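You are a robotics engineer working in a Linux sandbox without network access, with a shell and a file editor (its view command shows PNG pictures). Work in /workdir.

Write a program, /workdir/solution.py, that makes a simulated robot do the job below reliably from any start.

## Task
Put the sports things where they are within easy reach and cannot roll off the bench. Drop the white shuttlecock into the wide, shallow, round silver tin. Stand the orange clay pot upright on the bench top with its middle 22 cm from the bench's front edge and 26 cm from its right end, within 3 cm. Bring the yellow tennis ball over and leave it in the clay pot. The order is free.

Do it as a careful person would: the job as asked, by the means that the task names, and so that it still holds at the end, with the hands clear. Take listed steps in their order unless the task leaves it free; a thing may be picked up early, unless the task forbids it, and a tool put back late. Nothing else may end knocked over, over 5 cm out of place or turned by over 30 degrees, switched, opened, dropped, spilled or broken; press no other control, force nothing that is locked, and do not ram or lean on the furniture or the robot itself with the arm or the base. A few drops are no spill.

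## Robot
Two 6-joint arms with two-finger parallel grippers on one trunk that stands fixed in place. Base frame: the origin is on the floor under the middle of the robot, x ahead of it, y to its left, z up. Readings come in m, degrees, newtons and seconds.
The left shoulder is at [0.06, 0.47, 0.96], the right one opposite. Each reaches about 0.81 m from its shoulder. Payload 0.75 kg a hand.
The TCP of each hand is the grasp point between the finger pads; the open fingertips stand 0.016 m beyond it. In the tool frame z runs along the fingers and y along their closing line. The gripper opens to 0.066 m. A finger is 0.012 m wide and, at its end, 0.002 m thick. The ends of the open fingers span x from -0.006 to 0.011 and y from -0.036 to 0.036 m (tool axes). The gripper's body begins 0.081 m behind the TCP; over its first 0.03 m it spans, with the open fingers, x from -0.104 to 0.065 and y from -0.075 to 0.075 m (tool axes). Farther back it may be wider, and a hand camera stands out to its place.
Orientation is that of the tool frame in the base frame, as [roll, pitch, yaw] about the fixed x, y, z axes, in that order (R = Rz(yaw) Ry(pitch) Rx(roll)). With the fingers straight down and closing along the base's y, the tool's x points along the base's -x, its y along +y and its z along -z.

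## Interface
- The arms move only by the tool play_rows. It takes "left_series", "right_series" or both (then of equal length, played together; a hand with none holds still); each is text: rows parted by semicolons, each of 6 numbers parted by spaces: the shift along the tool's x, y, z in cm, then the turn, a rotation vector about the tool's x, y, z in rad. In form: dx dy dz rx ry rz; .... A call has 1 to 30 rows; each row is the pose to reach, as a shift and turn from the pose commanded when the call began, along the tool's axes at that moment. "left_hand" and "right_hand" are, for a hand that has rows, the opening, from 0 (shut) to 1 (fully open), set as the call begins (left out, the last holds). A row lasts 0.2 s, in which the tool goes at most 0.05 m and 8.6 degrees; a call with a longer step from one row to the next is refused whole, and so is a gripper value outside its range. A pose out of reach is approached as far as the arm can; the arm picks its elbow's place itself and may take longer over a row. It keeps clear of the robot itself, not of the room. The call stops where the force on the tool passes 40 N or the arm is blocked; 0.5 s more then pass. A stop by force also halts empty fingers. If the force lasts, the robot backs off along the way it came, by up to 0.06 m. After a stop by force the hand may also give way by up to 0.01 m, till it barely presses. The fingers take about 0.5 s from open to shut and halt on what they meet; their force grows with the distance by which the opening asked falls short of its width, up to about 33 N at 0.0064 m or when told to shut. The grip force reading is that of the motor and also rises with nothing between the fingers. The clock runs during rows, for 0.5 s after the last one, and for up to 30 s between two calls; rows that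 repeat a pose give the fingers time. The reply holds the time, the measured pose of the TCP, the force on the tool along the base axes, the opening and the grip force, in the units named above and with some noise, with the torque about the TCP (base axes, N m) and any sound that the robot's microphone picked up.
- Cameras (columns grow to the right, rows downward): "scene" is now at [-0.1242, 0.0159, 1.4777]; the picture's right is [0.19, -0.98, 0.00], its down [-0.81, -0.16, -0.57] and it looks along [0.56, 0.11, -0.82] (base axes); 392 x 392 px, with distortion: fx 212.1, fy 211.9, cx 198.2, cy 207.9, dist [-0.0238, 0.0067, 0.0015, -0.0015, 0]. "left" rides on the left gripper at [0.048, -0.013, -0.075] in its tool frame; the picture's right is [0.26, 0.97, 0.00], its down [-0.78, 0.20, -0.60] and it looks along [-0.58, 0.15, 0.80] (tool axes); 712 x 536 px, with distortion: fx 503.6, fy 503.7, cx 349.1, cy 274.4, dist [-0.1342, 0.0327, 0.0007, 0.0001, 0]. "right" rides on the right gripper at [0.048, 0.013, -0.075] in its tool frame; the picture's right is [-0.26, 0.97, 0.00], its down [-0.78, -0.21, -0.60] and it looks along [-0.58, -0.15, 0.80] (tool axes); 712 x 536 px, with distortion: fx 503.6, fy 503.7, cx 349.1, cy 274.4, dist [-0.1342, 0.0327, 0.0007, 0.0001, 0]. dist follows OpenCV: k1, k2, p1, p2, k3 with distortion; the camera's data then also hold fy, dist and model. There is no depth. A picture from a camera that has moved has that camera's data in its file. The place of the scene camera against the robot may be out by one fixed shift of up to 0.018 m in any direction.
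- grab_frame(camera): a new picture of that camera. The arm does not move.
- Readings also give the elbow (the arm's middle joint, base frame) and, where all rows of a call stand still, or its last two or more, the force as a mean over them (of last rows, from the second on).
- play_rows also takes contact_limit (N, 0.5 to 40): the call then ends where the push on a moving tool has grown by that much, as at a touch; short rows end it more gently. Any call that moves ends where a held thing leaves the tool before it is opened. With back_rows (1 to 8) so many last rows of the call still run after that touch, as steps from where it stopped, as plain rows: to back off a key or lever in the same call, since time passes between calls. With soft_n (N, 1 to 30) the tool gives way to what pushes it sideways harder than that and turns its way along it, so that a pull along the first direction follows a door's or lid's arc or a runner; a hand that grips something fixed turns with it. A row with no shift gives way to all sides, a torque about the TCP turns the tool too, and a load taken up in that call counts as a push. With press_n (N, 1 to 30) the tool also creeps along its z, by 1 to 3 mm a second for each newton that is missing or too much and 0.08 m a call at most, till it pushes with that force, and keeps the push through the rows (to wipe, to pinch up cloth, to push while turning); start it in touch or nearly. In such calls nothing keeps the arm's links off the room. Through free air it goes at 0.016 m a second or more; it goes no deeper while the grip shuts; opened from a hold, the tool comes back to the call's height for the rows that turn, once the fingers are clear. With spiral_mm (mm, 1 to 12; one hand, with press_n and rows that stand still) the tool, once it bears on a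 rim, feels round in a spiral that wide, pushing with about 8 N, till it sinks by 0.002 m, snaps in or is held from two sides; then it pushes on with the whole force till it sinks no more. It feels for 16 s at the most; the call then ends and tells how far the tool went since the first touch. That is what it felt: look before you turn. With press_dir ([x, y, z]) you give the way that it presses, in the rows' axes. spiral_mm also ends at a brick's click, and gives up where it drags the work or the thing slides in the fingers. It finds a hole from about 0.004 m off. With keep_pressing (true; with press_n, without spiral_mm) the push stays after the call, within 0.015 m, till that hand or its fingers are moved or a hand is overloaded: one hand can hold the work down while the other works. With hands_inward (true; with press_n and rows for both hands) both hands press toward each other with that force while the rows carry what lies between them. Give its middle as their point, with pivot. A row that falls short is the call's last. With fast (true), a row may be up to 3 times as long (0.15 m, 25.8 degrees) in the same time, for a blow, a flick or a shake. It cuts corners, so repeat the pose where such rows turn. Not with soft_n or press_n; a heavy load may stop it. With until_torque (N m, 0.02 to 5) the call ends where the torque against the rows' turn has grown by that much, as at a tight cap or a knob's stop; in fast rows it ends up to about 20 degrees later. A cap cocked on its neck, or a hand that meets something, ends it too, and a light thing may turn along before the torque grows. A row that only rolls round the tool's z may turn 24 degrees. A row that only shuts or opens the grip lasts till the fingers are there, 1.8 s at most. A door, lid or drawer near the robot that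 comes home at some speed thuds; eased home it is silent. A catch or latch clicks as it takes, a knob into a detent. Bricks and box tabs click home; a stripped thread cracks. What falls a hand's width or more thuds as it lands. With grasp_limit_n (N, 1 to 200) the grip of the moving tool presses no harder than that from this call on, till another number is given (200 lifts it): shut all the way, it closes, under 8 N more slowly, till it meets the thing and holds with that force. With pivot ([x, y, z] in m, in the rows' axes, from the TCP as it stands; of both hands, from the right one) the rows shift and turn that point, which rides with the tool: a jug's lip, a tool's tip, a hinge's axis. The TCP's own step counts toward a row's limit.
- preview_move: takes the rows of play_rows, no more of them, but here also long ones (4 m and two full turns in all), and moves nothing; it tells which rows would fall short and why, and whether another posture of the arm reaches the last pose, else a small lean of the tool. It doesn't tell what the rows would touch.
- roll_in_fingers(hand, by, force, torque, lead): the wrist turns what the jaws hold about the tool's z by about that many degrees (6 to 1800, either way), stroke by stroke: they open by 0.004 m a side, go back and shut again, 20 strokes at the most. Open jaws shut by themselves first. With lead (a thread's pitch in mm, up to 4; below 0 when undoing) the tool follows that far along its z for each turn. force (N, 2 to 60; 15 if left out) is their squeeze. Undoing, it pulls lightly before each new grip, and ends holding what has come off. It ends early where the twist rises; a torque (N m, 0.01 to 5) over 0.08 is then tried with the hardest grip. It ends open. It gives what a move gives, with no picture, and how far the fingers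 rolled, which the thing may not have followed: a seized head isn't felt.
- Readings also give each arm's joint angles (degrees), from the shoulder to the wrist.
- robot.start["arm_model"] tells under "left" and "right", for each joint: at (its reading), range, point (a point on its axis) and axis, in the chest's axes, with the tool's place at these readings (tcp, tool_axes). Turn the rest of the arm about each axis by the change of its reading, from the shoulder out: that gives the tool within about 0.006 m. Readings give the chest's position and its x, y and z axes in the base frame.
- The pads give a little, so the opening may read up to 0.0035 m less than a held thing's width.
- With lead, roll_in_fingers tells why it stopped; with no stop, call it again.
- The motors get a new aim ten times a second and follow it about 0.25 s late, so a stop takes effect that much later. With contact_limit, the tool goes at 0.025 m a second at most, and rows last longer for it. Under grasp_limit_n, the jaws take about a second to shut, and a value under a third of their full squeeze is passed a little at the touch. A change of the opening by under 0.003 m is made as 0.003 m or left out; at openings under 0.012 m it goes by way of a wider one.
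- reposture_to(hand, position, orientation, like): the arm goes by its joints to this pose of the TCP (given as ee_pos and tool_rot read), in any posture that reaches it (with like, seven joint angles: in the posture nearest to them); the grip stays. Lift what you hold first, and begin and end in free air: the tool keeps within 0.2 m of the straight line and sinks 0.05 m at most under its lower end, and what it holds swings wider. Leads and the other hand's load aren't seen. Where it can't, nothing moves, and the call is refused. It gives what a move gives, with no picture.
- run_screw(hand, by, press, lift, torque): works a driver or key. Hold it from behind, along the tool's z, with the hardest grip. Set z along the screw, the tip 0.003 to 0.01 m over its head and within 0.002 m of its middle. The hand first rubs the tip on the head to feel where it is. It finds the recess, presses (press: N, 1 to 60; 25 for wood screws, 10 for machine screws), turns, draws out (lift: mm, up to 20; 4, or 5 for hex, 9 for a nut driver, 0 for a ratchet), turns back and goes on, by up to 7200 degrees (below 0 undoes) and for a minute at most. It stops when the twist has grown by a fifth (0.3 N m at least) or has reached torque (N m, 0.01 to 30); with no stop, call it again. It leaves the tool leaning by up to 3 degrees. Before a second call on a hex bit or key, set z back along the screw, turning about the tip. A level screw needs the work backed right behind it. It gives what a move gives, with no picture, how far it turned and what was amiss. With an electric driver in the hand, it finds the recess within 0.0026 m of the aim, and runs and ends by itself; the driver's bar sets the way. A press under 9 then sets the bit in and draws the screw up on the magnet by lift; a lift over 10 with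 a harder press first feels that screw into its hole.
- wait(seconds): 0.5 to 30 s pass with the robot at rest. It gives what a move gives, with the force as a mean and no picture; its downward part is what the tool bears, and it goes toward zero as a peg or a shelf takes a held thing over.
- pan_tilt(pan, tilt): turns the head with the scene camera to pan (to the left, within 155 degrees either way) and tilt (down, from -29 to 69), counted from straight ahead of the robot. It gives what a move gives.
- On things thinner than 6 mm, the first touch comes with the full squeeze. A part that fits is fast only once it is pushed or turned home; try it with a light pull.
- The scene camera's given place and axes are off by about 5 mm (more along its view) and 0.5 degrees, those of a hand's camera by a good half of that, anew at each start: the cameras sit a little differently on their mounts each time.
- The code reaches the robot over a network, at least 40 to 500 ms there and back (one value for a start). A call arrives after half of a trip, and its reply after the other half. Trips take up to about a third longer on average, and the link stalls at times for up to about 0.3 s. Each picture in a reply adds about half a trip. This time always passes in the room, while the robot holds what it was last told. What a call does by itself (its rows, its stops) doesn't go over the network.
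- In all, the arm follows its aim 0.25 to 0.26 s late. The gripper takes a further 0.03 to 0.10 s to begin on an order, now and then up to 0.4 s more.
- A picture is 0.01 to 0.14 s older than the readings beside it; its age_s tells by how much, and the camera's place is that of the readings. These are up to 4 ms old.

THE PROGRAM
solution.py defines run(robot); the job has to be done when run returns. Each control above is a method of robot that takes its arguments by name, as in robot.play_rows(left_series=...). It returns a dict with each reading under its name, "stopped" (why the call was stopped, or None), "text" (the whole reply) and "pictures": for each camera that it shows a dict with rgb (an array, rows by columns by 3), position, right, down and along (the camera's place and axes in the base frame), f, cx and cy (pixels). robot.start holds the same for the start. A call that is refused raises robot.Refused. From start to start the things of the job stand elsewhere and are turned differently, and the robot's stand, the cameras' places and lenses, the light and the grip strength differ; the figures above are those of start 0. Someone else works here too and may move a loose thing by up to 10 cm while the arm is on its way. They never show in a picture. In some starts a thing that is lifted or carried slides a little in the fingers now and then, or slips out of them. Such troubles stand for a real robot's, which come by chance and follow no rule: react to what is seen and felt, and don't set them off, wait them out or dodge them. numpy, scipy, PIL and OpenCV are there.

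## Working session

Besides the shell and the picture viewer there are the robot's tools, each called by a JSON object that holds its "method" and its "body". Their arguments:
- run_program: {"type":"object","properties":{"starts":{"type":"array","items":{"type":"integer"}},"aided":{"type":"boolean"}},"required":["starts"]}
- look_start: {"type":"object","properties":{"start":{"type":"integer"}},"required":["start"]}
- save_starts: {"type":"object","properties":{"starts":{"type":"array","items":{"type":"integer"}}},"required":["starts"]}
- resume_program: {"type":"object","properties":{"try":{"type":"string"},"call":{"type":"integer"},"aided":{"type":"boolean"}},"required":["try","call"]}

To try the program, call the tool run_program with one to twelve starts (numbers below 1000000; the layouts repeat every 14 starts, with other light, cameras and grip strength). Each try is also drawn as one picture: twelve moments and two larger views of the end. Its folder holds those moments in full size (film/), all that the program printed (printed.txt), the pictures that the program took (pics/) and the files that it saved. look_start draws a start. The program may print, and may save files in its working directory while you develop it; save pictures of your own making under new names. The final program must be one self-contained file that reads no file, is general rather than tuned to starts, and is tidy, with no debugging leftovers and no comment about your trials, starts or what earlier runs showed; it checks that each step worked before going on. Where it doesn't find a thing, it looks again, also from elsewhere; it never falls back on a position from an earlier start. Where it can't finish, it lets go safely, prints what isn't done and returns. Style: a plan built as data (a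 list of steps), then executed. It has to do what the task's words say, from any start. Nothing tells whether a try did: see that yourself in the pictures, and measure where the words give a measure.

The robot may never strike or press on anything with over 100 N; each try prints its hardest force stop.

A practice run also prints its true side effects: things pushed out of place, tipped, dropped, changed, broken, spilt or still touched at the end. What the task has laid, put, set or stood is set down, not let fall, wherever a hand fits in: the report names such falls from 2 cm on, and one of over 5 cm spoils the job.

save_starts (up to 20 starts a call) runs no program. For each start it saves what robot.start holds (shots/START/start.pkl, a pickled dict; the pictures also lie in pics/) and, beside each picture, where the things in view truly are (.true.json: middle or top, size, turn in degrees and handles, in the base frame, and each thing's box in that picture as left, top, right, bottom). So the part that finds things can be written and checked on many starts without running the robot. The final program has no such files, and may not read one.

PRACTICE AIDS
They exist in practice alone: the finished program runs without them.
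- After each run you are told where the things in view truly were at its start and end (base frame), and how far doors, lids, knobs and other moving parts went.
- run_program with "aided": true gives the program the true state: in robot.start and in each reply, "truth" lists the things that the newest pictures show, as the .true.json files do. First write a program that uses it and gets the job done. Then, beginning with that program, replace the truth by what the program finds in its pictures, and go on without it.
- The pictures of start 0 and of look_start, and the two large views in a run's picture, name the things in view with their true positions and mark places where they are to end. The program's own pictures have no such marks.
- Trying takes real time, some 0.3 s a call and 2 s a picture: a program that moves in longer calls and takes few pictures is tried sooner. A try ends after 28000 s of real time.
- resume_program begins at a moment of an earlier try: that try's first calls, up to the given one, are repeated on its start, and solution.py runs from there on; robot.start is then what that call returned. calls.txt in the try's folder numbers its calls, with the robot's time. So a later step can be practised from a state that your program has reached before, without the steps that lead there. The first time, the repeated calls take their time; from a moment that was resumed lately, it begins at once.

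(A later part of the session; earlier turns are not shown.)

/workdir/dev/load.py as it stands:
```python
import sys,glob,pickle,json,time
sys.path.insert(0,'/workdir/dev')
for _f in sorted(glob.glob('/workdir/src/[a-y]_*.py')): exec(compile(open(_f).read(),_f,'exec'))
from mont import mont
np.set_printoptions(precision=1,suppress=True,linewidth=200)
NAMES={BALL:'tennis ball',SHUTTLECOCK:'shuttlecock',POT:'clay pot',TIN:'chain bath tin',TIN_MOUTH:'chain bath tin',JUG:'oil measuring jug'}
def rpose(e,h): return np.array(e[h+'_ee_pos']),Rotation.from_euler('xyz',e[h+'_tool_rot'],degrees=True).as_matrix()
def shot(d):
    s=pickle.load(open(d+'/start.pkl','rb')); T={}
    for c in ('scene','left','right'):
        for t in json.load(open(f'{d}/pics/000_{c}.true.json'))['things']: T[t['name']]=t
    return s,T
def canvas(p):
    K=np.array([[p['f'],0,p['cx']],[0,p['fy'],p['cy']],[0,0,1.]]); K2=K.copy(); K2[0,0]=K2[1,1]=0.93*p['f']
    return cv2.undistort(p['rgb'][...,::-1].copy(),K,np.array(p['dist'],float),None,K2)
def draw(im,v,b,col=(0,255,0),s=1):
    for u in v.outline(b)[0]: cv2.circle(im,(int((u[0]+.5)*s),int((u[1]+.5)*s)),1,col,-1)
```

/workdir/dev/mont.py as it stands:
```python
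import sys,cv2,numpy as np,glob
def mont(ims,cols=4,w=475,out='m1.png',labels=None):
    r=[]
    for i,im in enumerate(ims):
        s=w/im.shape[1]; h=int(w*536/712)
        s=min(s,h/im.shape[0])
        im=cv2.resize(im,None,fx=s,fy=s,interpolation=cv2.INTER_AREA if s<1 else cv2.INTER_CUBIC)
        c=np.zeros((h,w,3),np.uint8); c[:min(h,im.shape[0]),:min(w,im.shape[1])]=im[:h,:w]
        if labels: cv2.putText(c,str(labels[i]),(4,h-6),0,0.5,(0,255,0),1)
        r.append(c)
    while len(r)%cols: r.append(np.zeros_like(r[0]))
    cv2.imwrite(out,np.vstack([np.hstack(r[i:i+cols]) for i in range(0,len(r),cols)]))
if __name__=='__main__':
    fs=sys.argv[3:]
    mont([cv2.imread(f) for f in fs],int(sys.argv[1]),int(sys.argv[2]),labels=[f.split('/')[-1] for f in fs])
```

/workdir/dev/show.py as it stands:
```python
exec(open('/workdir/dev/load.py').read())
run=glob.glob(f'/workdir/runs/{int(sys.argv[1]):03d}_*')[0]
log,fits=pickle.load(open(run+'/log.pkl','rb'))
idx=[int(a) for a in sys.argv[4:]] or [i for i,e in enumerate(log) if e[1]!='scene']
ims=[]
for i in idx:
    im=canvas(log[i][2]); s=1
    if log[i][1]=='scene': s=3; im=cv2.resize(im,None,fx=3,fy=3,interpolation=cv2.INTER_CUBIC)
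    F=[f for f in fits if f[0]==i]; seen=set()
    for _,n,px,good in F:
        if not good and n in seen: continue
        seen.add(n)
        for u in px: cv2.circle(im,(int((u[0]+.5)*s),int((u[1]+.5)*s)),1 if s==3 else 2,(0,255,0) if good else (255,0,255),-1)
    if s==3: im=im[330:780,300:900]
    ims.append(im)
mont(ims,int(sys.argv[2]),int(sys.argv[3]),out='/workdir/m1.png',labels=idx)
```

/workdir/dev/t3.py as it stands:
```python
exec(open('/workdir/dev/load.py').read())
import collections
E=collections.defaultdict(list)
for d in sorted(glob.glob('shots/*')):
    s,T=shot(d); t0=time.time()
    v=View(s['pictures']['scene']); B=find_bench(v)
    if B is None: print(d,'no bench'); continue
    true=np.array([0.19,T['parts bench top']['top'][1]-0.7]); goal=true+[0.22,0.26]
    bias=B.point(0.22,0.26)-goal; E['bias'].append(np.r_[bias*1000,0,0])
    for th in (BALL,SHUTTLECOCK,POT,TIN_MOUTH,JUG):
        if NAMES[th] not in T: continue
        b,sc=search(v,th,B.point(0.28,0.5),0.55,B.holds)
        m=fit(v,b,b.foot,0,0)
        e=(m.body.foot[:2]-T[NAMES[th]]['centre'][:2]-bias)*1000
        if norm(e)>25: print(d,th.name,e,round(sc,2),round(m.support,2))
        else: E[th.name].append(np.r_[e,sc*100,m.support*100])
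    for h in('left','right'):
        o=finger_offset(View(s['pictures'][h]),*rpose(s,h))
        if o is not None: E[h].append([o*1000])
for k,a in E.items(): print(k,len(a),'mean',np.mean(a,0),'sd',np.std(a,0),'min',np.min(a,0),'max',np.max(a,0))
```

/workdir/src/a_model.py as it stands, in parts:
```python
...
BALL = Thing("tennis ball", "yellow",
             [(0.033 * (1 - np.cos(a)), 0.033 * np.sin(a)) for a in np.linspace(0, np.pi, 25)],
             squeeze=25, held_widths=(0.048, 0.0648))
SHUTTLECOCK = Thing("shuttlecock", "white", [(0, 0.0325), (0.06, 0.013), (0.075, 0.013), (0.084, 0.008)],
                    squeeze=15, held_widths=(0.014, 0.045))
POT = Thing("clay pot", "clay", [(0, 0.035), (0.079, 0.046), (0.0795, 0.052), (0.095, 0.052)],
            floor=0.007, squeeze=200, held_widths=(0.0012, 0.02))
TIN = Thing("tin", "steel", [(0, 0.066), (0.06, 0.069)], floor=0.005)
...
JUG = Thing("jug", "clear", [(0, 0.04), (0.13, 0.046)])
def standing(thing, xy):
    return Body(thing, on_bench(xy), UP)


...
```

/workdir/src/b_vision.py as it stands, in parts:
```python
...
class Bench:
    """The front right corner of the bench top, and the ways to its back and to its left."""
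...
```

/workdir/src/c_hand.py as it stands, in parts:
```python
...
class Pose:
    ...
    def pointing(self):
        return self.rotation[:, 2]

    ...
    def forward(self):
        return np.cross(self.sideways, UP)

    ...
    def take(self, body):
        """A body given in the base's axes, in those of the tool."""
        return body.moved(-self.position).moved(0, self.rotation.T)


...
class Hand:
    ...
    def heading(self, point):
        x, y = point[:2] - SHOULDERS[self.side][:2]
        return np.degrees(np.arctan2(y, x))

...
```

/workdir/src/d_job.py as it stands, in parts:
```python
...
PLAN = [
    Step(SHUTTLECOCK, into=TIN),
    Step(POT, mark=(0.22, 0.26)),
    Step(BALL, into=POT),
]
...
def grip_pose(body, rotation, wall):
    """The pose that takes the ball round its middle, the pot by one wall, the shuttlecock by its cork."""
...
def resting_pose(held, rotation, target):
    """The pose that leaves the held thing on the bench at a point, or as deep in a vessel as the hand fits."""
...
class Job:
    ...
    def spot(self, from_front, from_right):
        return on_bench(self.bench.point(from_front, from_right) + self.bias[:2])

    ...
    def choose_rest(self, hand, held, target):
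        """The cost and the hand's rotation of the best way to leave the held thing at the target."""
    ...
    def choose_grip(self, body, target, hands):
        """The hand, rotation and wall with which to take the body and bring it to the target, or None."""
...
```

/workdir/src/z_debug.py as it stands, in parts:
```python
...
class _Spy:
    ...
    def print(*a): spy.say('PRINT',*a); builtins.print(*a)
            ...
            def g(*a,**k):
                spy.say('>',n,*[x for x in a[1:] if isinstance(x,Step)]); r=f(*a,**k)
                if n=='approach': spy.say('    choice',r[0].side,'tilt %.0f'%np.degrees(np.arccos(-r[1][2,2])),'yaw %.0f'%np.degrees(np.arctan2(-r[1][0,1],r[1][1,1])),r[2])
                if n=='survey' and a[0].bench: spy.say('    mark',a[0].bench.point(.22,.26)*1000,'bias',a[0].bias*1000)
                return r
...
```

```bash
cd /workdir && cat > dev/t5.py <<'EOF'
exec(open('/workdir/dev/load.py').read())
class R: pass
for i in range(14):
    s,T=shot(f'shots/{i}'); r=R(); r.start=s; j=Job(r,PLAN)
    j.bench=Bench(np.array([0.19,T['parts bench top']['top'][1]-0.7]),np.eye(2))
    j.bodies={th:standing(th,T[NAMES[th]]['centre']) for th in (BALL,SHUTTLECOCK,POT,TIN,JUG)}
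    line=f'{i:2d}'; t0=time.time()
    for st in PLAN:
        b=j.bodies[st.thing]; tg=j.bodies[st.into] if st.into else j.spot(*st.mark); c=j.choose_grip(b,tg,j.hands.values())
        if c:
            h,Rm,w=c; g=grip_pose(b,Rm,w); cost,rot=j.choose_rest(h,g.take(b),tg); rest=resting_pose(g.take(b),rot,tg)
            f=lambda p:'t%2.0f s%3.0f'%(np.degrees(np.arccos(-p.pointing[2])),np.degrees(np.arctan2(p.forward[1],p.forward[0]))-h.heading(p.position))
            line+=f' | {h.side[0]} {f(g)} w{w:2d} -> {f(rest)} c{cost:.1f}'
        else: line+=' | NONE'
        if st.into: j.bodies.pop(st.thing)
        else: j.bodies[st.thing]=standing(st.thing,tg)
    print(line,'%.1fs'%(time.time()-t0))
EOF
python3 dev/t5.py; python3 dev/t3.py
```

```text
 0 | l t 0 s  0 w 0 -> t 0 s -0 c0.0 | r t25 s  5 w-1 -> t25 s  5 c0.0 | r t45 s-45 w 0 -> t10 s  0 c2.8 0.7s
 1 | l t15 s  0 w 0 -> t15 s  0 c0.0 | r t20 s  5 w-1 -> t20 s  6 c0.0 | r t 5 s-60 w 0 -> t 0 s  0 c0.3 0.7s
 2 | l t25 s  0 w 0 -> t25 s  0 c0.0 | r t 5 s  5 w-1 -> t 5 s  6 c0.0 | r t15 s -0 w 0 -> t 0 s  0 c0.0 0.6s
 3 | l t25 s  0 w 0 -> t25 s -0 c0.0 | r t 0 s  6 w-1 -> t 0 s  6 c0.0 | r t 5 s  0 w 0 -> t 0 s  0 c0.0 0.6s
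 4 | l t 0 s  0 w 0 -> t 0 s -0 c0.2 | r t15 s  5 w-1 -> t15 s  5 c0.0 | r t25 s-30 w 0 -> t10 s  0 c2.9 0.7s
 5 | l t20 s -0 w 0 -> t20 s  0 c0.0 | r t15 s  5 w-1 -> t15 s  6 c0.0 | r t 5 s -0 w 0 -> t 0 s  0 c0.0 0.6s
 6 | l t15 s -0 w 0 -> t15 s  0 c0.1 | r t 0 s  6 w-1 -> t 0 s  5 c0.0 | r t40 s-60 w 0 -> t 0 s  0 c0.3 0.6s
 7 | l t15 s  0 w 0 -> t15 s -0 c0.0 | r t 0 s-10 w-1 -> t 0 s  6 c0.0 | r t 0 s 15 w 0 -> t 0 s  0 c0.0 0.7s
 8 | l t15 s  0 w 0 -> t15 s  0 c0.1 | r t 0 s  6 w-1 -> t 0 s  5 c0.0 | r t45 s  0 w 0 -> t 0 s  0 c0.3 0.7s
 9 | l t20 s  0 w 0 -> t20 s -0 c0.0 | r t25 s  5 w-1 -> t25 s  6 c0.0 | r t30 s  0 w 0 -> t 0 s  0 c0.3 0.8s
10 | l t15 s  0 w 0 -> t15 s  0 c0.0 | r t30 s  5 w-1 -> t30 s  5 c0.0 | r t35 s-30 w 0 -> t10 s  0 c2.8 1.0s
11 | l t20 s 15 w 0 -> t20 s  0 c0.0 | r t20 s  5 w-1 -> t20 s  6 c0.0 | r t25 s-60 w 0 -> t 0 s  0 c0.0 0.8s
12 | l t15 s -0 w 0 -> t15 s -0 c0.0 | r t10 s  5 w-1 -> t10 s  5 c0.0 | r t20 s -0 w 0 -> t10 s  0 c2.8 0.9s
13 | l t 0 s  0 w 0 -> t 0 s  0 c0.1 | r t25 s  5 w-1 -> t25 s  6 c0.0 | r t30 s-15 w 0 -> t 0 s  0 c0.3 0.6s
bias 54 mean [9.7 0.3 0.  0. ] sd [7.9 7.8 0.  0. ] min [ -6.9 -16.4   0.    0. ] max [24.8 18.   0.   0. ]
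tennis ball 54 mean [  0.2   1.9  75.8 100. ] sd [2.4 3.3 1.5 0. ] min [ -4.8  -4.2  72.9 100. ] max [  5.5  12.3  78.3 100. ]
shuttlecock 54 mean [ -2.4   2.5  74.6 100. ] sd [2.5 4.1 2.9 0.2] min [-9.7 -5.5 66.  99.2] max [  3.8  11.6  77.9 100. ]
clay pot 54 mean [ 0.8 -0.3 58.1 87.2] sd [ 5.6  3.9 11.5 14.7] min [-19.3 -16.2  21.5  37.4] max [ 10.1   7.3  70.2 100. ]
tin's mouth 54 mean [ 0.4  2.7 74.3 85.6] sd [3.8 4.4 6.7 8.4] min [-8.2 -8.1 58.5 70.2] max [  7.6  10.4  87.4 100. ]
jug 53 mean [ 6.5  0.4 55.9 95.6] sd [4.8 2.7 3.3 7. ] min [-2.9 -6.1 42.4 72.5] max [ 18.5   6.6  63.9 100. ]
left 33 mean [-0.2] sd [1.9] min [-4.3] max [2.9]
right 50 mean [0.1] sd [1.8] min [-3.3] max [4.1]
```

{"method": "run_program", "body": {"starts": [196,197,198,200,201,202], "aided": true}}

```text
start 196: the program ran to its end; ended at 233 s after 143 calls; force stops 0; side effects: none; picture: runs/008_start196/film.png
truly, at the start (base frame, m): shuttlecock middle [0.287, 0.352, 0.902], turned -88.0 degrees; chain bath tin middle [0.461, 0.232, 0.89], turned -81.0 degrees; clay pot middle [0.567, -0.125, 0.907], turned -60.0 degrees; parts bench top top [0.43, 0.4, 0.86], turned -90.0 degrees; tennis ball middle [0.374, 0.1, 0.893], turned 85.0 degrees; oil measuring jug middle [0.54, 0.062, 0.925], turned -90.0 degrees; shop rag middle [0.47, 0.401, 0.861], its own corners [[0.339, 0.435, 0.861], [0.34, 0.433, 0.863], [0.575, 0.48, 0.863], [0.575, 0.482, 0.861]], 52% lying open; angles drawer middle [0.416, 0.03, 0.723], slid to 0.0 (shut 0.0, open 0.408)
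truly, at the end (base frame, m): shuttlecock middle [0.463, 0.228, 0.906], turned -95.0 degrees; chain bath tin middle [0.461, 0.232, 0.89], turned -80.0 degrees; clay pot middle [0.403, -0.039, 0.907], turned -37.0 degrees; parts bench top top [0.43, 0.4, 0.86], turned -90.0 degrees; tennis ball middle [0.403, -0.04, 0.898], turned 123.0 degrees; wax tin middle [0.29, 0.54, 0.873], turned -90.0 degrees; wax pad middle [0.288, 0.675, 0.874]; drill press chuck guard middle [0.395, -0.757, 1.208], turned to 0.0 degrees (shut 0.0, open 100.0); shop rag middle [0.47, 0.401, 0.861], its own corners [[0.339, 0.435, 0.861], [0.34, 0.433, 0.863], [0.575, 0.48, 0.863], [0.575, 0.482, 0.861]], 52% lying open; drill press chuck middle [0.46, -0.75, 1.135], turned to 0.0 degrees (shut 0.0, open 360.0)
truly, parts that move: angles drawer slides from 0 (shut) to 408 (open) mm: 0 at the start, 0 to 0 on the way, 0 at the end; knobs drawer slides from 0 (shut) to 408 (open) mm: 0 at the start, 0 to 0 on the way, 0 at the end; M12 x 16 drawer slides from 0 (shut) to 115 (open) mm: 0 at the start, 0 to 0 on the way, 0 at the end; M10 x 16 drawer slides from 0 (shut) to 115 (open) mm: 0 at the start, 0 to 0 on the way, 0 at the end; M12 x 20 drawer slides from 0 (shut) to 115 (open) mm: 0 at the start, 0 to 0 on the way, 0 at the end; 32 mm bearing drawer slides from 0 (shut) to 115 (open) mm: 0 at the start, 0 to 0 on the way, 0 at the end; M10 x 20 drawer slides from 0 (shut) to 115 (open) mm: 0 at the start, 0 to 0 on the way, 0 at the end; M12 x 25 drawer slides from 0 (shut) to 115 (open) mm: 0 at the start, 0 to 0 on the way, 0 at the end
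Setback: the clay pot does not show where it was
All done.

start 197: the program ran to its end; ended at 282 s after 164 calls; force stops 0; side effects: none; picture: runs/008_start197/film.png
truly, at the start (base frame, m): shuttlecock middle [0.303, 0.165, 0.902], turned -111.0 degrees; chain bath tin middle [0.523, 0.162, 0.89], turned 124.0 degrees; clay pot middle [0.56, -0.148, 0.907], turned 0.0 degrees; parts bench top top [0.43, 0.35, 0.86], turned -90.0 degrees; tennis ball middle [0.303, -0.002, 0.893], turned -6.0 degrees; oil measuring jug middle [0.523, -0.02, 0.925], turned -90.0 degrees; shop rag middle [0.47, 0.351, 0.861], its own corners [[0.339, 0.385, 0.861], [0.34, 0.383, 0.863], [0.575, 0.43, 0.863], [0.575, 0.432, 0.861]], 52% lying open
truly, at the end (base frame, m): shuttlecock middle [0.531, 0.164, 0.906], turned -92.0 degrees; chain bath tin middle [0.523, 0.162, 0.89], turned 124.0 degrees; clay pot middle [0.412, -0.104, 0.907], turned 19.0 degrees; parts bench top top [0.43, 0.35, 0.86], turned -90.0 degrees; tennis ball middle [0.413, -0.105, 0.898], turned -50.0 degrees; empty soda can middle [0.31, 0.7, 0.921], turned -90.0 degrees; wax tin middle [0.29, 0.49, 0.873], turned -90.0 degrees; wax pad middle [0.288, 0.625, 0.874]; empty soda can middle [0.31, 0.8, 0.921], turned -90.0 degrees; shop rag middle [0.47, 0.351, 0.861], its own corners [[0.339, 0.385, 0.861], [0.34, 0.383, 0.863], [0.575, 0.43, 0.863], [0.575, 0.432, 0.861]], 52% lying open
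truly, parts that move: drill press chuck guard turns from 0 (shut) to 100 (open) degrees: 0 at the start, 0 to 0 on the way, 0 at the end; angles drawer slides from 0 (shut) to 408 (open) mm: 0 at the start, 0 to 0 on the way, 0 at the end; M12 x 16 drawer slides from 0 (shut) to 115 (open) mm: 0 at the start, 0 to 0 on the way, 0 at the end; M12 x 20 drawer slides from 0 (shut) to 115 (open) mm: 0 at the start, 0 to 0 on the way, 0 at the end; M10 x 16 drawer slides from 0 (shut) to 115 (open) mm: 0 at the start, 0 to 0 on the way, 0 at the end; M10 x 20 drawer slides from 0 (shut) to 115 (open) mm: 0 at the start, 0 to 0 on the way, 0 at the end; M12 x 25 drawer slides from 0 (shut) to 115 (open) mm: 0 at the start, 0 to 0 on the way, 0 at the end; M10 x 25 drawer slides from 0 (shut) to 115 (open) mm: 0 at the start, 0 to 0 on the way, 0 at the end
Setback: the clay pot is not where the hand came to take it
Setback: the clay pot is not where the hand came to take it
Setback: the clay pot is not where the hand came to take it
Setback: the clay pot is not where the hand came to take it
Setback: the clay pot is not where the hand came to take it
All done.

start 198: the program ran to its end; ended at 332 s after 168 calls; force stops 0; side effects: none; picture: runs/008_start198/film.png
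truly, at the start (base frame, m): shuttlecock middle [0.421, 0.158, 0.902], turned -71.0 degrees; chain bath tin middle [0.549, 0.13, 0.89], turned 88.0 degrees; clay pot middle [0.553, -0.257, 0.907], turned 172.0 degrees; parts bench top top [0.43, 0.3, 0.86], turned -90.0 degrees; tennis ball middle [0.341, 0.056, 0.893], turned -94.0 degrees; oil measuring jug middle [0.54, -0.049, 0.925], turned -90.0 degrees; shop rag middle [0.47, 0.301, 0.861], its own corners [[0.339, 0.335, 0.861], [0.34, 0.333, 0.863], [0.575, 0.38, 0.863], [0.575, 0.382, 0.861]], 52% lying open; wax tin middle [0.29, 0.44, 0.873], turned -90.0 degrees; angles drawer middle [0.416, -0.07, 0.723], slid to 0.0 (shut 0.0, open 0.408)
truly, at the end (base frame, m): shuttlecock middle [0.558, 0.125, 0.906], turned -32.0 degrees; chain bath tin middle [0.549, 0.13, 0.89], turned 88.0 degrees; clay pot middle [0.409, -0.146, 0.907], turned -147.0 degrees; parts bench top top [0.43, 0.3, 0.86], turned -90.0 degrees; tennis ball middle [0.409, -0.147, 0.898], turned -80.0 degrees; empty soda can middle [0.31, 0.65, 0.921], turned -90.0 degrees; wax pad middle [0.288, 0.575, 0.874]; wax tin middle [0.29, 0.44, 0.873], turned -90.0 degrees; empty soda can middle [0.31, 0.75, 0.921], turned -90.0 degrees
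truly, parts that move: angles drawer slides from 0 (shut) to 408 (open) mm: 0 at the start, 0 to 0 on the way, 0 at the end; knobs drawer slides from 0 (shut) to 408 (open) mm: 0 at the start, 0 to 0 on the way, 0 at the end; 32 mm bearing drawer slides from 0 (shut) to 115 (open) mm: 0 at the start, 0 to 0 on the way, 0 at the end; M12 x 16 drawer slides from 0 (shut) to 115 (open) mm: 0 at the start, 0 to 0 on the way, 0 at the end; M12 x 20 drawer slides from 0 (shut) to 115 (open) mm: 0 at the start, 0 to 0 on the way, 0 at the end; M10 x 16 drawer slides from 0 (shut) to 115 (open) mm: 0 at the start, 0 to 0 on the way, 0 at the end; M16 washer drawer slides from 0 (shut) to 115 (open) mm: 0 at the start, 0 to 0 on the way, 0 at the end; M8 x 16 drawer slides from 0 (shut) to 115 (open) mm: 0 at the start, 0 to 0 on the way, 0 at the end
Setback: the shuttlecock is not where the hand came to take it
All done.

start 200: the program ran to its end; ended at 273 s after 171 calls; force stops 0; side effects: none; picture: runs/008_start200/film.png
truly, at the start (base frame, m): shuttlecock middle [0.377, 0.187, 0.902], turned 55.0 degrees; chain bath tin middle [0.519, 0.241, 0.89], turned 175.0 degrees; clay pot middle [0.533, -0.141, 0.907], turned -77.0 degrees; parts bench top top [0.43, 0.4, 0.86], turned -90.0 degrees; tennis ball middle [0.348, 0.079, 0.893], turned 89.0 degrees; oil measuring jug middle [0.57, 0.03, 0.925], turned -90.0 degrees; shop rag middle [0.47, 0.401, 0.861], its own corners [[0.339, 0.435, 0.861], [0.34, 0.433, 0.863], [0.575, 0.48, 0.863], [0.575, 0.482, 0.861]], 52% lying open
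truly, at the end (base frame, m): shuttlecock middle [0.521, 0.242, 0.906], turned 69.0 degrees; chain bath tin middle [0.519, 0.241, 0.89], turned 175.0 degrees; clay pot middle [0.408, -0.045, 0.907], turned -52.0 degrees; parts bench top top [0.43, 0.4, 0.86], turned -90.0 degrees; tennis ball middle [0.41, -0.046, 0.898], turned 110.0 degrees; wax tin middle [0.29, 0.54, 0.873], turned -90.0 degrees; wax pad middle [0.288, 0.675, 0.874]; empty soda can middle [0.31, 0.75, 0.921], turned -90.0 degrees; empty soda can middle [0.31, 0.85, 0.921], turned -90.0 degrees; drill press chuck guard middle [0.395, -0.757, 1.208], turned to 0.0 degrees (shut 0.0, open 100.0); drill press chuck middle [0.46, -0.75, 1.135], turned to 0.0 degrees (shut 0.0, open 360.0); shop rag middle [0.47, 0.401, 0.861], its own corners [[0.339, 0.435, 0.861], [0.34, 0.433, 0.863], [0.575, 0.48, 0.863], [0.575, 0.482, 0.861]], 52% lying open
truly, parts that move: drill press chuck guard turns from 0 (shut) to 100 (open) degrees: 0 at the start, 0 to 0 on the way, 0 at the end; drill press chuck turns from 0 (shut) to 360 (open) degrees: 0 at the start, 0 to 0 on the way, 0 at the end; drill press quill slides from 0 (shut) to 80 (open) mm: -0 at the start, -0 to -0 on the way, -0 at the end; angles drawer slides from 0 (shut) to 408 (open) mm: 0 at the start, 0 to 0 on the way, 0 at the end; M12 x 16 drawer slides from 0 (shut) to 115 (open) mm: 0 at the start, 0 to 0 on the way, 0 at the end; M12 x 20 drawer slides from 0 (shut) to 115 (open) mm: 0 at the start, 0 to 0 on the way, 0 at the end; M10 x 16 drawer slides from 0 (shut) to 115 (open) mm: 0 at the start, 0 to 0 on the way, 0 at the end; M10 x 20 drawer slides from 0 (shut) to 115 (open) mm: 0 at the start, 0 to 0 on the way, 0 at the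 end
Setback: the clay pot does not show where it was
All done.

start 201: the program ran to its end; ended at 242 s after 119 calls; force stops 0; side effects: none; picture: runs/008_start201/film.png
truly, at the start (base frame, m): shuttlecock middle [0.385, 0.114, 0.902], turned 49.0 degrees; chain bath tin middle [0.52, 0.127, 0.89], turned -90.0 degrees; clay pot middle [0.599, -0.262, 0.907], turned -78.0 degrees; parts bench top top [0.43, 0.3, 0.86], turned -90.0 degrees; tennis ball middle [0.39, 0.002, 0.893], turned -24.0 degrees; oil measuring jug middle [0.54, -0.033, 0.925], turned -90.0 degrees; shop rag middle [0.47, 0.301, 0.861], its own corners [[0.339, 0.335, 0.861], [0.34, 0.333, 0.863], [0.575, 0.38, 0.863], [0.575, 0.382, 0.861]], 52% lying open; wax tin middle [0.29, 0.44, 0.873], turned -90.0 degrees
truly, at the end (base frame, m): shuttlecock middle [0.524, 0.127, 0.906], turned 64.0 degrees; chain bath tin middle [0.52, 0.127, 0.89], turned -90.0 degrees; clay pot middle [0.41, -0.129, 0.907], turned -62.0 degrees; parts bench top top [0.43, 0.3, 0.86], turned -90.0 degrees; tennis ball middle [0.409, -0.129, 0.898], turned -41.0 degrees; empty soda can middle [0.31, 0.65, 0.921], turned -90.0 degrees; wax pad middle [0.288, 0.575, 0.874]; wax tin middle [0.29, 0.44, 0.873], turned -90.0 degrees; empty soda can middle [0.31, 0.75, 0.921], turned -90.0 degrees
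truly, parts that move: angles drawer slides from 0 (shut) to 408 (open) mm: 0 at the start, 0 to 0 on the way, 0 at the end; M12 x 16 drawer slides from 0 (shut) to 115 (open) mm: 0 at the start, 0 to 0 on the way, 0 at the end; M12 x 20 drawer slides from 0 (shut) to 115 (open) mm: 0 at the start, 0 to 0 on the way, 0 at the end; M10 x 16 drawer slides from 0 (shut) to 115 (open) mm: 0 at the start, 0 to 0 on the way, 0 at the end; M10 x 20 drawer slides from 0 (shut) to 115 (open) mm: 0 at the start, 0 to 0 on the way, 0 at the end; M12 x 25 drawer slides from 0 (shut) to 115 (open) mm: 0 at the start, 0 to 0 on the way, 0 at the end; M8 x 16 drawer slides from 0 (shut) to 115 (open) mm: 0 at the start, 0 to 0 on the way, 0 at the end; M10 x 25 drawer slides from 0 (shut) to 115 (open) mm: 0 at the start, 0 to 0 on the way, 0 at the end
Setback: the shuttlecock is not where the hand came to take it
All done.

start 202: the program ran to its end; ended at 228 s after 132 calls; force stops 0; side effects: none; picture: runs/008_start202/film.png
truly, at the start (base frame, m): shuttlecock middle [0.32, 0.081, 0.902], turned 114.0 degrees; chain bath tin middle [0.547, 0.177, 0.89], turned -179.0 degrees; clay pot middle [0.459, -0.175, 0.907], turned -126.0 degrees; parts bench top top [0.43, 0.35, 0.86], turned -90.0 degrees; tennis ball middle [0.44, 0.029, 0.893], turned -85.0 degrees; oil measuring jug middle [0.54, 0.016, 0.925], turned -90.0 degrees; shop rag middle [0.47, 0.351, 0.861], its own corners [[0.339, 0.385, 0.861], [0.34, 0.383, 0.863], [0.575, 0.43, 0.863], [0.575, 0.432, 0.861]], 52% lying open; angles drawer middle [0.416, -0.02, 0.723], slid to 0.0 (shut 0.0, open 0.408)
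truly, at the end (base frame, m): shuttlecock middle [0.555, 0.175, 0.906], turned 139.0 degrees; chain bath tin middle [0.547, 0.177, 0.89], turned -179.0 degrees; clay pot middle [0.411, -0.093, 0.907], turned -105.0 degrees; parts bench top top [0.43, 0.35, 0.86], turned -90.0 degrees; tennis ball middle [0.411, -0.095, 0.898], turned -28.0 degrees; empty soda can middle [0.31, 0.7, 0.921], turned -90.0 degrees; wax pad middle [0.288, 0.625, 0.874]; wax tin middle [0.29, 0.49, 0.873], turned -90.0 degrees; shop rag middle [0.47, 0.351, 0.861], its own corners [[0.339, 0.385, 0.861], [0.34, 0.383, 0.863], [0.575, 0.43, 0.863], [0.575, 0.432, 0.861]], 52% lying open
truly, parts that move: angles drawer slides from 0 (shut) to 408 (open) mm: 0 at the start, 0 to 0 on the way, 0 at the end; M12 x 20 drawer slides from 0 (shut) to 115 (open) mm: 0 at the start, 0 to 0 on the way, 0 at the end; M12 x 25 drawer slides from 0 (shut) to 115 (open) mm: 0 at the start, 0 to 0 on the way, 0 at the end; M12 x 16 drawer slides from 0 (shut) to 115 (open) mm: 0 at the start, 0 to 0 on the way, 0 at the end; M10 x 20 drawer slides from 0 (shut) to 115 (open) mm: 0 at the start, 0 to 0 on the way, 0 at the end; M10 x 25 drawer slides from 0 (shut) to 115 (open) mm: 0 at the start, 0 to 0 on the way, 0 at the end; M10 x 16 drawer slides from 0 (shut) to 115 (open) mm: 0 at the start, 0 to 0 on the way, 0 at the end; M8 x 20 drawer slides from 0 (shut) to 115 (open) mm: 0 at the start, 0 to 0 on the way, 0 at the end
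Setback: the clay pot is not where the hand came to take it
All done.
```

```bash
cd /workdir && cat > dev/ctx.sh <<'EOF'
#!/bin/bash
# usage: ctx.sh rundir [before]
for d in "$@"; do echo "=== $d"; grep -v "LYING" runs/$d/trace.txt | grep -B${B:-9} "^PRINT Set" | cut -c1-150; done
EOF
chmod +x dev/ctx.sh; dev/ctx.sh 008_start196 008_start197 008_start198 008_start200 008_start201 008_start202
```

```text
=== 008_start196
      TRUTH tennis ball [0.303, 0.042, 0.962] tilt 19
  #67 t140 r n6 d [  8.7 -48.1 -34.8] p [ 302.5  -13.2 1007.2] F [9.1, 20.6, 2.1] w 0.0602 24.0 
      TRUTH tennis ball [0.309, -0.009, 0.994] tilt 28
  #68 t142 r n5 d [ 18.1 -35.7 -25.6] p [ 309.5  -57.1 1027.3] F [10.0, 18.7, 3.0] w 0.0602 24.2 
      TRUTH tennis ball [0.314, -0.054, 1.013] tilt 35
  PIC 16 right
    fit tennis ball held  sup 0.99 view 0.72 at [ 310.8  -54.7 1016.1] chg [-1.2 -0.8 -0.4] lean [-0.8  0.9] err [-3.2 -0.7  3.1]
    search clay pot [462.9 -66.5] 0.11
    fit clay pot   sup 1.00 view 0.13 at [398.9 -35.  910.5] chg [-4.1  7.5  2.4] lean [ 0.1 -1.5] err [-8.1  2.   3.5]
PRINT Setback: the clay pot does not show where it was
=== 008_start197
  PIC 6 right
    search clay pot [ 561.7 -156.4] 0.70
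    fit clay pot   sup 0.93 view 1.00 at [ 557.5 -146.   907.9] chg [-8.2  2.4  0.4] lean [-3.5 -1.5] err [-2.5  2.   0.9]
    fit clay pot   sup 0.89 view 1.00 at [ 556.9 -146.2  907.4] chg [-4.8 10.2 -0.1] lean [-3.4 -1.7] err [-3.1  1.8  0.4]
    choice right tilt 20 yaw 32 -1
  #32 t73 r n10 d [-76.7 -43.6  76.1] p [ 568.6 -195.1  999.9] F [-19.8, -8.9, -6.1] w 0.0659 0.1 
      TRUTH clay pot [0.469, -0.188, 0.907] tilt 0
  PIC 7 right
    fit clay pot   sup 0.00 view 0.33 at [ 557.5 -146.   907.9] chg [0. 0. 0.] lean [0. 0.] err [88.5 42.   0.9]
PRINT Setback: the clay pot is not where the hand came to take it
--
  PIC 9 right
    search clay pot [ 471.5 -189.4] 0.66
    fit clay pot   sup 0.86 view 0.87 at [ 475.3 -189.4  910. ] chg [-0.2  0.   2.5] lean [0.7 2.1] err [ 6.3 -1.4  3. ]
    fit clay pot   sup 0.85 view 0.88 at [ 472.3 -189.7  910.2] chg [ 0.8 -0.3  2.7] lean [0.8 1.1] err [ 3.3 -1.7  3.2]
    choice right tilt 0 yaw 34 -1
  #40 t95 r n8 d [-56.1 -45.2  42.8] p [ 501.4 -224.6 1001.9] F [-20.2, -9.7, -7.9] w 0.0659 0.0 
  #41 t96 r n2 d [ 1.9 -5.7 -1.6] p [ 503.9 -229.6 1001.7] F [-3.9, -0.9, -0.9] w 0.0659 0.0 
  PIC 10 right
    fit clay pot   sup 0.97 view 0.25 at [ 470.4 -190.6  909.3] chg [-4.9 -1.2 -0.7] lean [-0.4  0. ] err [ 1.4 -2.6  2.3]
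PRINT Setback: the clay pot is not where the hand came to take it
--
  PIC 12 right
    search clay pot [ 475.3 -189. ] 0.65
    fit clay pot   sup 0.87 view 0.86 at [ 477.3 -190.8  909.8] chg [ 2.1 -1.8  2.3] lean [0.8 0.9] err [ 8.3 -2.8  2.8]
    fit clay pot   sup 0.87 view 0.86 at [ 477.3 -190.8  909.8] chg [ 2.1 -1.8  2.3] lean [0.8 0.9] err [ 8.3 -2.8  2.8]
    choice right tilt 0 yaw 34 -1
  #44 t107 r n8 d [-56.8 -47.2  40.5] p [ 503.6 -227.2 1002.7] F [-19.7, -9.8, -6.6] w 0.0659 0.1 
  #45 t108 r n2 d [ 1.4 -4.6 -0.6] p [ 506.  -231.1 1002.6] F [-0.1, 1.9, 1.7] w 0.0659 0.0 
  PIC 13 right
    fit clay pot   sup 1.00 view 0.24 at [ 470.6 -191.7  909.2] chg [-6.7 -0.9 -0.6] lean [-0.2  0.1] err [ 1.6 -3.7  2.2]
PRINT Setback: the clay pot is not where the hand came to take it
--
  #47 t117 r n13 d [-213.2  179.5  108.6] p [ 433.2 -224.2 1042.9] F [-13.7, -9.9, -7.7] w 0.0659 0.2 
  PIC 15 right
    search clay pot [ 479.6 -193.2] 0.66
    fit clay pot   sup 0.87 view 0.85 at [ 478.4 -191.6  909.7] chg [ 2.8 -2.4  2.2] lean [0.4 0.4] err [ 9.4 -3.6  2.7]
    fit clay pot   sup 0.88 view 0.85 at [ 477.9 -191.4  909.9] chg [-1.7  1.8  2.4] lean [0.2 0.2] err [ 8.9 -3.4  2.9]
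    choice right tilt 0 yaw 34 -1
  #48 t120 r n7 d [-56.4 -46.4  39.1] p [ 504.6 -228.6 1003.2] F [-17.9, -9.7, -5.4] w 0.0659 0.0 
  PIC 16 right
    fit clay pot   sup 1.00 view 0.25 at [ 471.3 -191.4  909.3] chg [-6.5 -0.  -0.6] lean [-0.7  0.1] err [ 2.3 -3.4  2.3]
PRINT Setback: the clay pot is not where the hand came to take it
--
  #50 t129 r n13 d [-210.9  181.   103.6] p [ 431.8 -220.9 1045.8] F [-14.1, -10.3, -6.7] w 0.0659 0.0 
  PIC 18 right
    search clay pot [ 479.6 -193.2] 0.65
    fit clay pot   sup 0.86 view 0.90 at [ 477.7 -191.7  910. ] chg [ 2.1 -2.5  2.5] lean [ 0.2 -0.1] err [ 8.7 -3.7  3. ]
    fit clay pot   sup 0.86 view 0.90 at [ 477.6 -191.3  910.1] chg [-2.   1.8  2.6] lean [-0.  -0.1] err [ 8.6 -3.3  3.1]
    choice right tilt 0 yaw 34 -1
  #51 t132 r n8 d [-55.  -50.3  42.4] p [ 504.6 -229.7 1003.6] F [-18.4, -8.8, -7.1] w 0.0659 0.0 
  PIC 19 right
    fit clay pot   sup 0.97 view 0.25 at [ 470.8 -191.9  909.2] chg [-6.9 -0.3 -0.8] lean [-0.4 -0.2] err [ 1.8 -3.9  2.2]
PRINT Setback: the clay pot is not where the hand came to take it
=== 008_start198
    search shuttlecock [406.3 171.5] 0.69
    fit shuttlecock   sup 0.93 view 1.00 at [416.  169.2 899.9] chg [-18.3  -6.4  -2.1] lean [-0.5  0.6] err [-5.  11.2 -2.1]
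    fit shuttlecock   sup 0.93 view 1.00 at [416.  169.  899.9] chg [ 9.8 -2.5 -2.1] lean [-0.5  0.6] err [-5.  11.  -2.1]
    choice left tilt 25 yaw -38 0
  #5 t20 l n10 d [-71.7 -20.1  98.5] p [397.1 184.5 970.1] F [-10.8, 10.3, -3.1] w 0.066 0.1 
      TRUTH shuttlecock [0.344, 0.134, 0.902] tilt 0
  #6 t21 l n2 d [-3.8 -0.3 -3.6] p [398.8 181.7 974.3] F [-6.3, 6.5, -1.2] w 0.066 0.0 
  PIC 2 left
    fit shuttlecock   sup 0.00 view 0.58 at [416.  169.2 899.9] chg [0. 0. 0.] lean [0. 0.] err [72.  35.2 -2.1]
PRINT Setback: the shuttlecock is not where the hand came to take it
=== 008_start200
      TRUTH tennis ball [0.294, 0.023, 0.966] tilt 23
  #88 t182 r n6 d [  6.  -48.3 -35.1] p [ 306.1  -25.1 1007.9] F [10.3, 22.4, 2.2] w 0.0601 24.3 
      TRUTH tennis ball [0.311, -0.023, 0.999] tilt 27
  #89 t184 r n4 d [  8.7 -30.4 -19.7] p [ 319.   -56.6 1023. ] F [4.1, 8.1, -3.7] w 0.0601 23.8 
      TRUTH tennis ball [0.324, -0.056, 1.014] tilt 30
  PIC 21 right
    fit tennis ball held  sup 0.99 view 0.70 at [ 322.4  -53.7 1014.3] chg [-0.7 -0.5 -0. ] lean [-0.5  0.5] err [-1.6  2.3  0.3]
    search clay pot [472.9 -84.6] 0.14
    fit clay pot   sup 0.94 view 0.13 at [409.4 -42.5 908.3] chg [-3.5  2.2  0.1] lean [0.2 0. ] err [-2.6  1.5  1.3]
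PRINT Setback: the clay pot does not show where it was
=== 008_start201
  PIC 1 left
    search shuttlecock [376.3 120.2] 0.66
    fit shuttlecock   sup 1.00 view 1.00 at [382.7 119.6 901.3] chg [-13.6  11.5  -0.7] lean [-0.2  0.8] err [-2.3  5.6 -0.7]
    fit shuttlecock   sup 1.00 view 1.00 at [382.3 120.  901.2] chg [ 6.  -0.2 -0.8] lean [-0.3  0.7] err [-2.7  6.  -0.8]
    choice left tilt 20 yaw -47 0
  #5 t20 l n9 d [-62.1  -4.   75.2] p [371.2 132.4 980. ] F [-11.5, 10.1, -1.8] w 0.066 0.0 
      TRUTH shuttlecock [0.335, 0.088, 0.902] tilt 0
  PIC 2 left
    fit shuttlecock   sup 0.00 view 0.58 at [382.7 119.6 901.3] chg [0. 0. 0.] lean [0. 0.] err [47.7 31.6 -0.7]
PRINT Setback: the shuttlecock is not where the hand came to take it
=== 008_start202
  PIC 6 right
    search clay pot [ 458.5 -177.4] 0.67
    fit clay pot   sup 1.00 view 0.93 at [ 457.  -177.2  912.6] chg [-1.5 -3.9  5.1] lean [-0.2  0.3] err [-2.  -2.2  5.6]
    fit clay pot   sup 1.00 view 0.93 at [ 457.  -177.2  912.6] chg [-1.5  0.2  5.1] lean [-0.2  0.3] err [-2.  -2.2  5.6]
    choice right tilt 0 yaw 37 -1
  #31 t74 r n7 d [-49.9 -53.2  38.8] p [ 485.2 -214.8 1005.3] F [-21.1, -13.1, -6.8] w 0.0659 0.0 
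      TRUTH clay pot [0.402, -0.196, 0.907] tilt 0
  PIC 7 right
    fit clay pot   sup 0.00 view 0.30 at [ 457.  -177.2  912.6] chg [0. 0. 0.] lean [0. 0.] err [55.  18.8  5.6]
PRINT Setback: the clay pot is not where the hand came to take it
```

```bash
cd /workdir && sed -i "s|run=glob.glob(f'/workdir/runs/{int(sys.argv\[1\]):03d}_\*')\[0\]|run=sorted(glob.glob(f'/workdir/runs/*_start{sys.argv[1]}'))[-1]|" dev/show.py && python3 dev/show.py 196 4 400 && grep -v LYING runs/008_start196/trace.txt | sed -n '/attempt tennis/,$p' | cut -c1-150 | awk '/> put_into/{n++} n>=2' | head -70
```

```text
> put_into
  #95 t193 r n7 d [-24.6  51.8 -50.1] p [256.  -67.7 980.8] F [0.6, -0.5, -9.8] w 0.0602 24.1 
      TRUTH tennis ball [0.261, -0.065, 0.967] tilt 35
  #96 t195 r n7 d [-50.5 -32.7 -45.7] p [ 306.7  -50.1 1049.8] F [-10.7, -18.0, -10.2] w 0.0602 24.6 
      TRUTH tennis ball [0.312, -0.046, 1.036] tilt 28
  #97 t196 r n3 d [ 1.1 -1.4 19.4] p [ 309.8  -45.5 1034.9] F [1.3, 2.4, 6.9] w 0.0602 23.9 
      TRUTH tennis ball [0.315, -0.042, 1.021] tilt 29
  PIC 24 right
    fit tennis ball held  sup 0.99 view 0.71 at [ 311.9  -42.8 1024.3] chg [ 0.2  0.  -0.1] lean [0.1 1. ] err [-3.1 -0.8  3.3]
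    search clay pot [443.2 -58.7] 0.35
    fit clay pot   sup 1.00 view 0.31 at [401.4 -36.6 911.9] chg [-1.8 -1.9  0.3] lean [ 1.  -0.5] err [-5.6  0.4  4.9]
    fit clay pot   sup 0.27 view 0.31 at [448.  -42.5 912.7] chg [ 4.8 16.2  1.1] lean [-1.5  0.3] err [41.  -5.5  5.7]
  #98 t200 r n8 d [-58.9 -66.1  15.4] p [ 398.1  -40.5 1025. ] F [-19.6, -21.5, -12.2] w 0.0602 23.4 
      TRUTH tennis ball [0.402, -0.037, 1.011] tilt 31
  #99 t200 r n2 d [-2.8 -0.1 -5.6] p [ 399.1  -38.9 1028.3] F [-16.3, -20.0, -9.6] w 0.0602 23.7 
      TRUTH tennis ball [0.403, -0.035, 1.014] tilt 31
  PIC 25 scene
    search clay pot [418.7 -27.5] 0.68
    fit clay pot   sup 1.00 view 0.76 at [413.9 -25.8 907.5] chg [-4.8  1.7  0. ] lean [0. 0.] err [ 6.9 11.2  0.5]
  #100 t203 r n10 d [ 6.4 -0.3 38.8] p [402.1 -36.7 978.6] F [14.1, 18.5, 4.3] w 0.0602 24.1 
      TRUTH tennis ball [0.406, -0.033, 0.965] tilt 31
  #101 t205 r n4 d [  1.9   0.7 -10.8] p [399.5 -39.2 981.3] F [13.4, 17.8, 1.7] w 0.0602 23.9 
      TRUTH tennis ball [0.404, -0.036, 0.967] tilt 31
  #102 t206 r n3 d [-1.3  0.2 -7.6] p [399.2 -39.7 988.4] F [14.1, 18.5, 2.4] w 0.0602 23.9 
      TRUTH tennis ball [0.403, -0.036, 0.974] tilt 30
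  PIC 26 right
    fit tennis ball held  sup 1.00 view 0.70 at [400.8 -37.1 977.4] chg [-0.4  0.1 -0.3] lean [-0.7  0.7] err [-2.2 -1.1  3.4]
    fit clay pot   sup 0.92 view 0.28 at [402.8 -38.5 913.5] chg [ 1.5 -1.9  1.6] lean [-0.   0.2] err [-4.2 -1.5  6.5]
  #103 t208 r n4 d [ 1.9 -2.5 11.8] p [400.  -40.1 980.7] F [9.7, 12.3, -0.4] w 0.0602 24.3 
      TRUTH tennis ball [0.404, -0.037, 0.967] tilt 30
  #104 t209 r n4 d [ 2.1 -1.6 11.8] p [402.7 -40.2 973.9] F [12.8, 17.9, 5.0] w 0.0602 23.7 
      TRUTH tennis ball [0.407, -0.037, 0.96] tilt 29
  #105 t210 r n4 d [ 3.8  0.6 11.5] p [401.9 -42.1 962.5] F [12.3, 15.4, 3.9] w 0.0602 24.6 
      TRUTH tennis ball [0.406, -0.039, 0.949] tilt 30
  #106 t212 r n4 d [ 1.7  1.1 11.4] p [402.  -41.9 957.5] F [3.1, 2.6, 1.2] w 0.0602 23.9 
      TRUTH tennis ball [0.406, -0.038, 0.944] tilt 30
  #107 t213 r n3 d [1.  1.1 6.4] p [401.2 -41.5 957.1] F [-10.4, -14.3, -3.4] w 0.0602 23.9 
  #108 t214 r n3 d [0.8 0.2 6. ] p [401.2 -40.6 953.9] F [3.7, 3.2, 6.4] w 0.0602 24.4 
      TRUTH tennis ball [0.406, -0.037, 0.94] tilt 30
  #109 t215 r n2 d [ 0.9 -0.4  2.8] p [400.7 -41.6 950.3] F [-3.9, -5.3, 2.4] w 0.0602 24.0 
      TRUTH tennis ball [0.405, -0.038, 0.937] tilt 30
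> let_go tilt 10
  #110 t222 r n6 d [0. 0. 0.] p [401.2 -41.7 950.3] F [-7.4, -8.9, 1.4] w 0.0616 0.0 
  #111 t224 r n10 d [ -3.5   0.1 -39.9] p [397.7 -45.2 974.7] F [-6.3, -9.2, -7.5] w 0.066 0.0 
      TRUTH clay pot [0.403, -0.039, 0.907] tilt 0
      TRUTH tennis ball [0.403, -0.04, 0.898] tilt 31
  #112 t226 r n5 d [ -3.6  -0.6 -15.1] p [398.6 -43.2 982.6] F [1.2, 2.2, -5.2] w 0.066 0.1 
  #113 t228 r n6 d [  0.2  -1.  -67.6] p [ 393.4  -51.5 1045.2] F [-0.1, -0.5, -9.8] w 0.066 0.1 
  #114 t229 r n6 d [0. 0. 0.] p [ 393.6  -51.6 1047.3] F [-0.2, 1.3, -8.0] w 0.066 0.1 
> survey
  #115 t233 r n16 d [ 358.   -78.1 -166.9] p [ 218.4 -405.7 1153.9] F [7.8, 5.0, 7.1] w 0.066 0.0 
  PIC 27 scene
    search jug [562.7  76.5] 0.59
    fit jug   sup 0.98 view 1.00 at [556.5  74.3 925. ] chg [-6.2 -2.2  0. ] lean [0. 0.] err [16.5 12.3  0. ]
    search tin's mouth [470.7 244.5] 0.79
    fit tin's mouth   sup 1.00 view 1.00 at [470.1 245.4 890. ] chg [-0.6  0.9  0. ] lean [0. 0.] err [ 9.1 13.4  0. ]
    search clay pot [406.7 -27.5] 0.45
    fit clay pot   sup 1.00 view 1.00 at [410.5 -28.6 907.5] chg [ 3.7 -1.1  0. ] lean [0. 0.] err [ 7.5 10.4  0.5]
    inside white 0.30
    inside yellow 0.22
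    mark [420.1 -28.1] bias [-11.2  -9.2   0. ]
PRINT All done.
```

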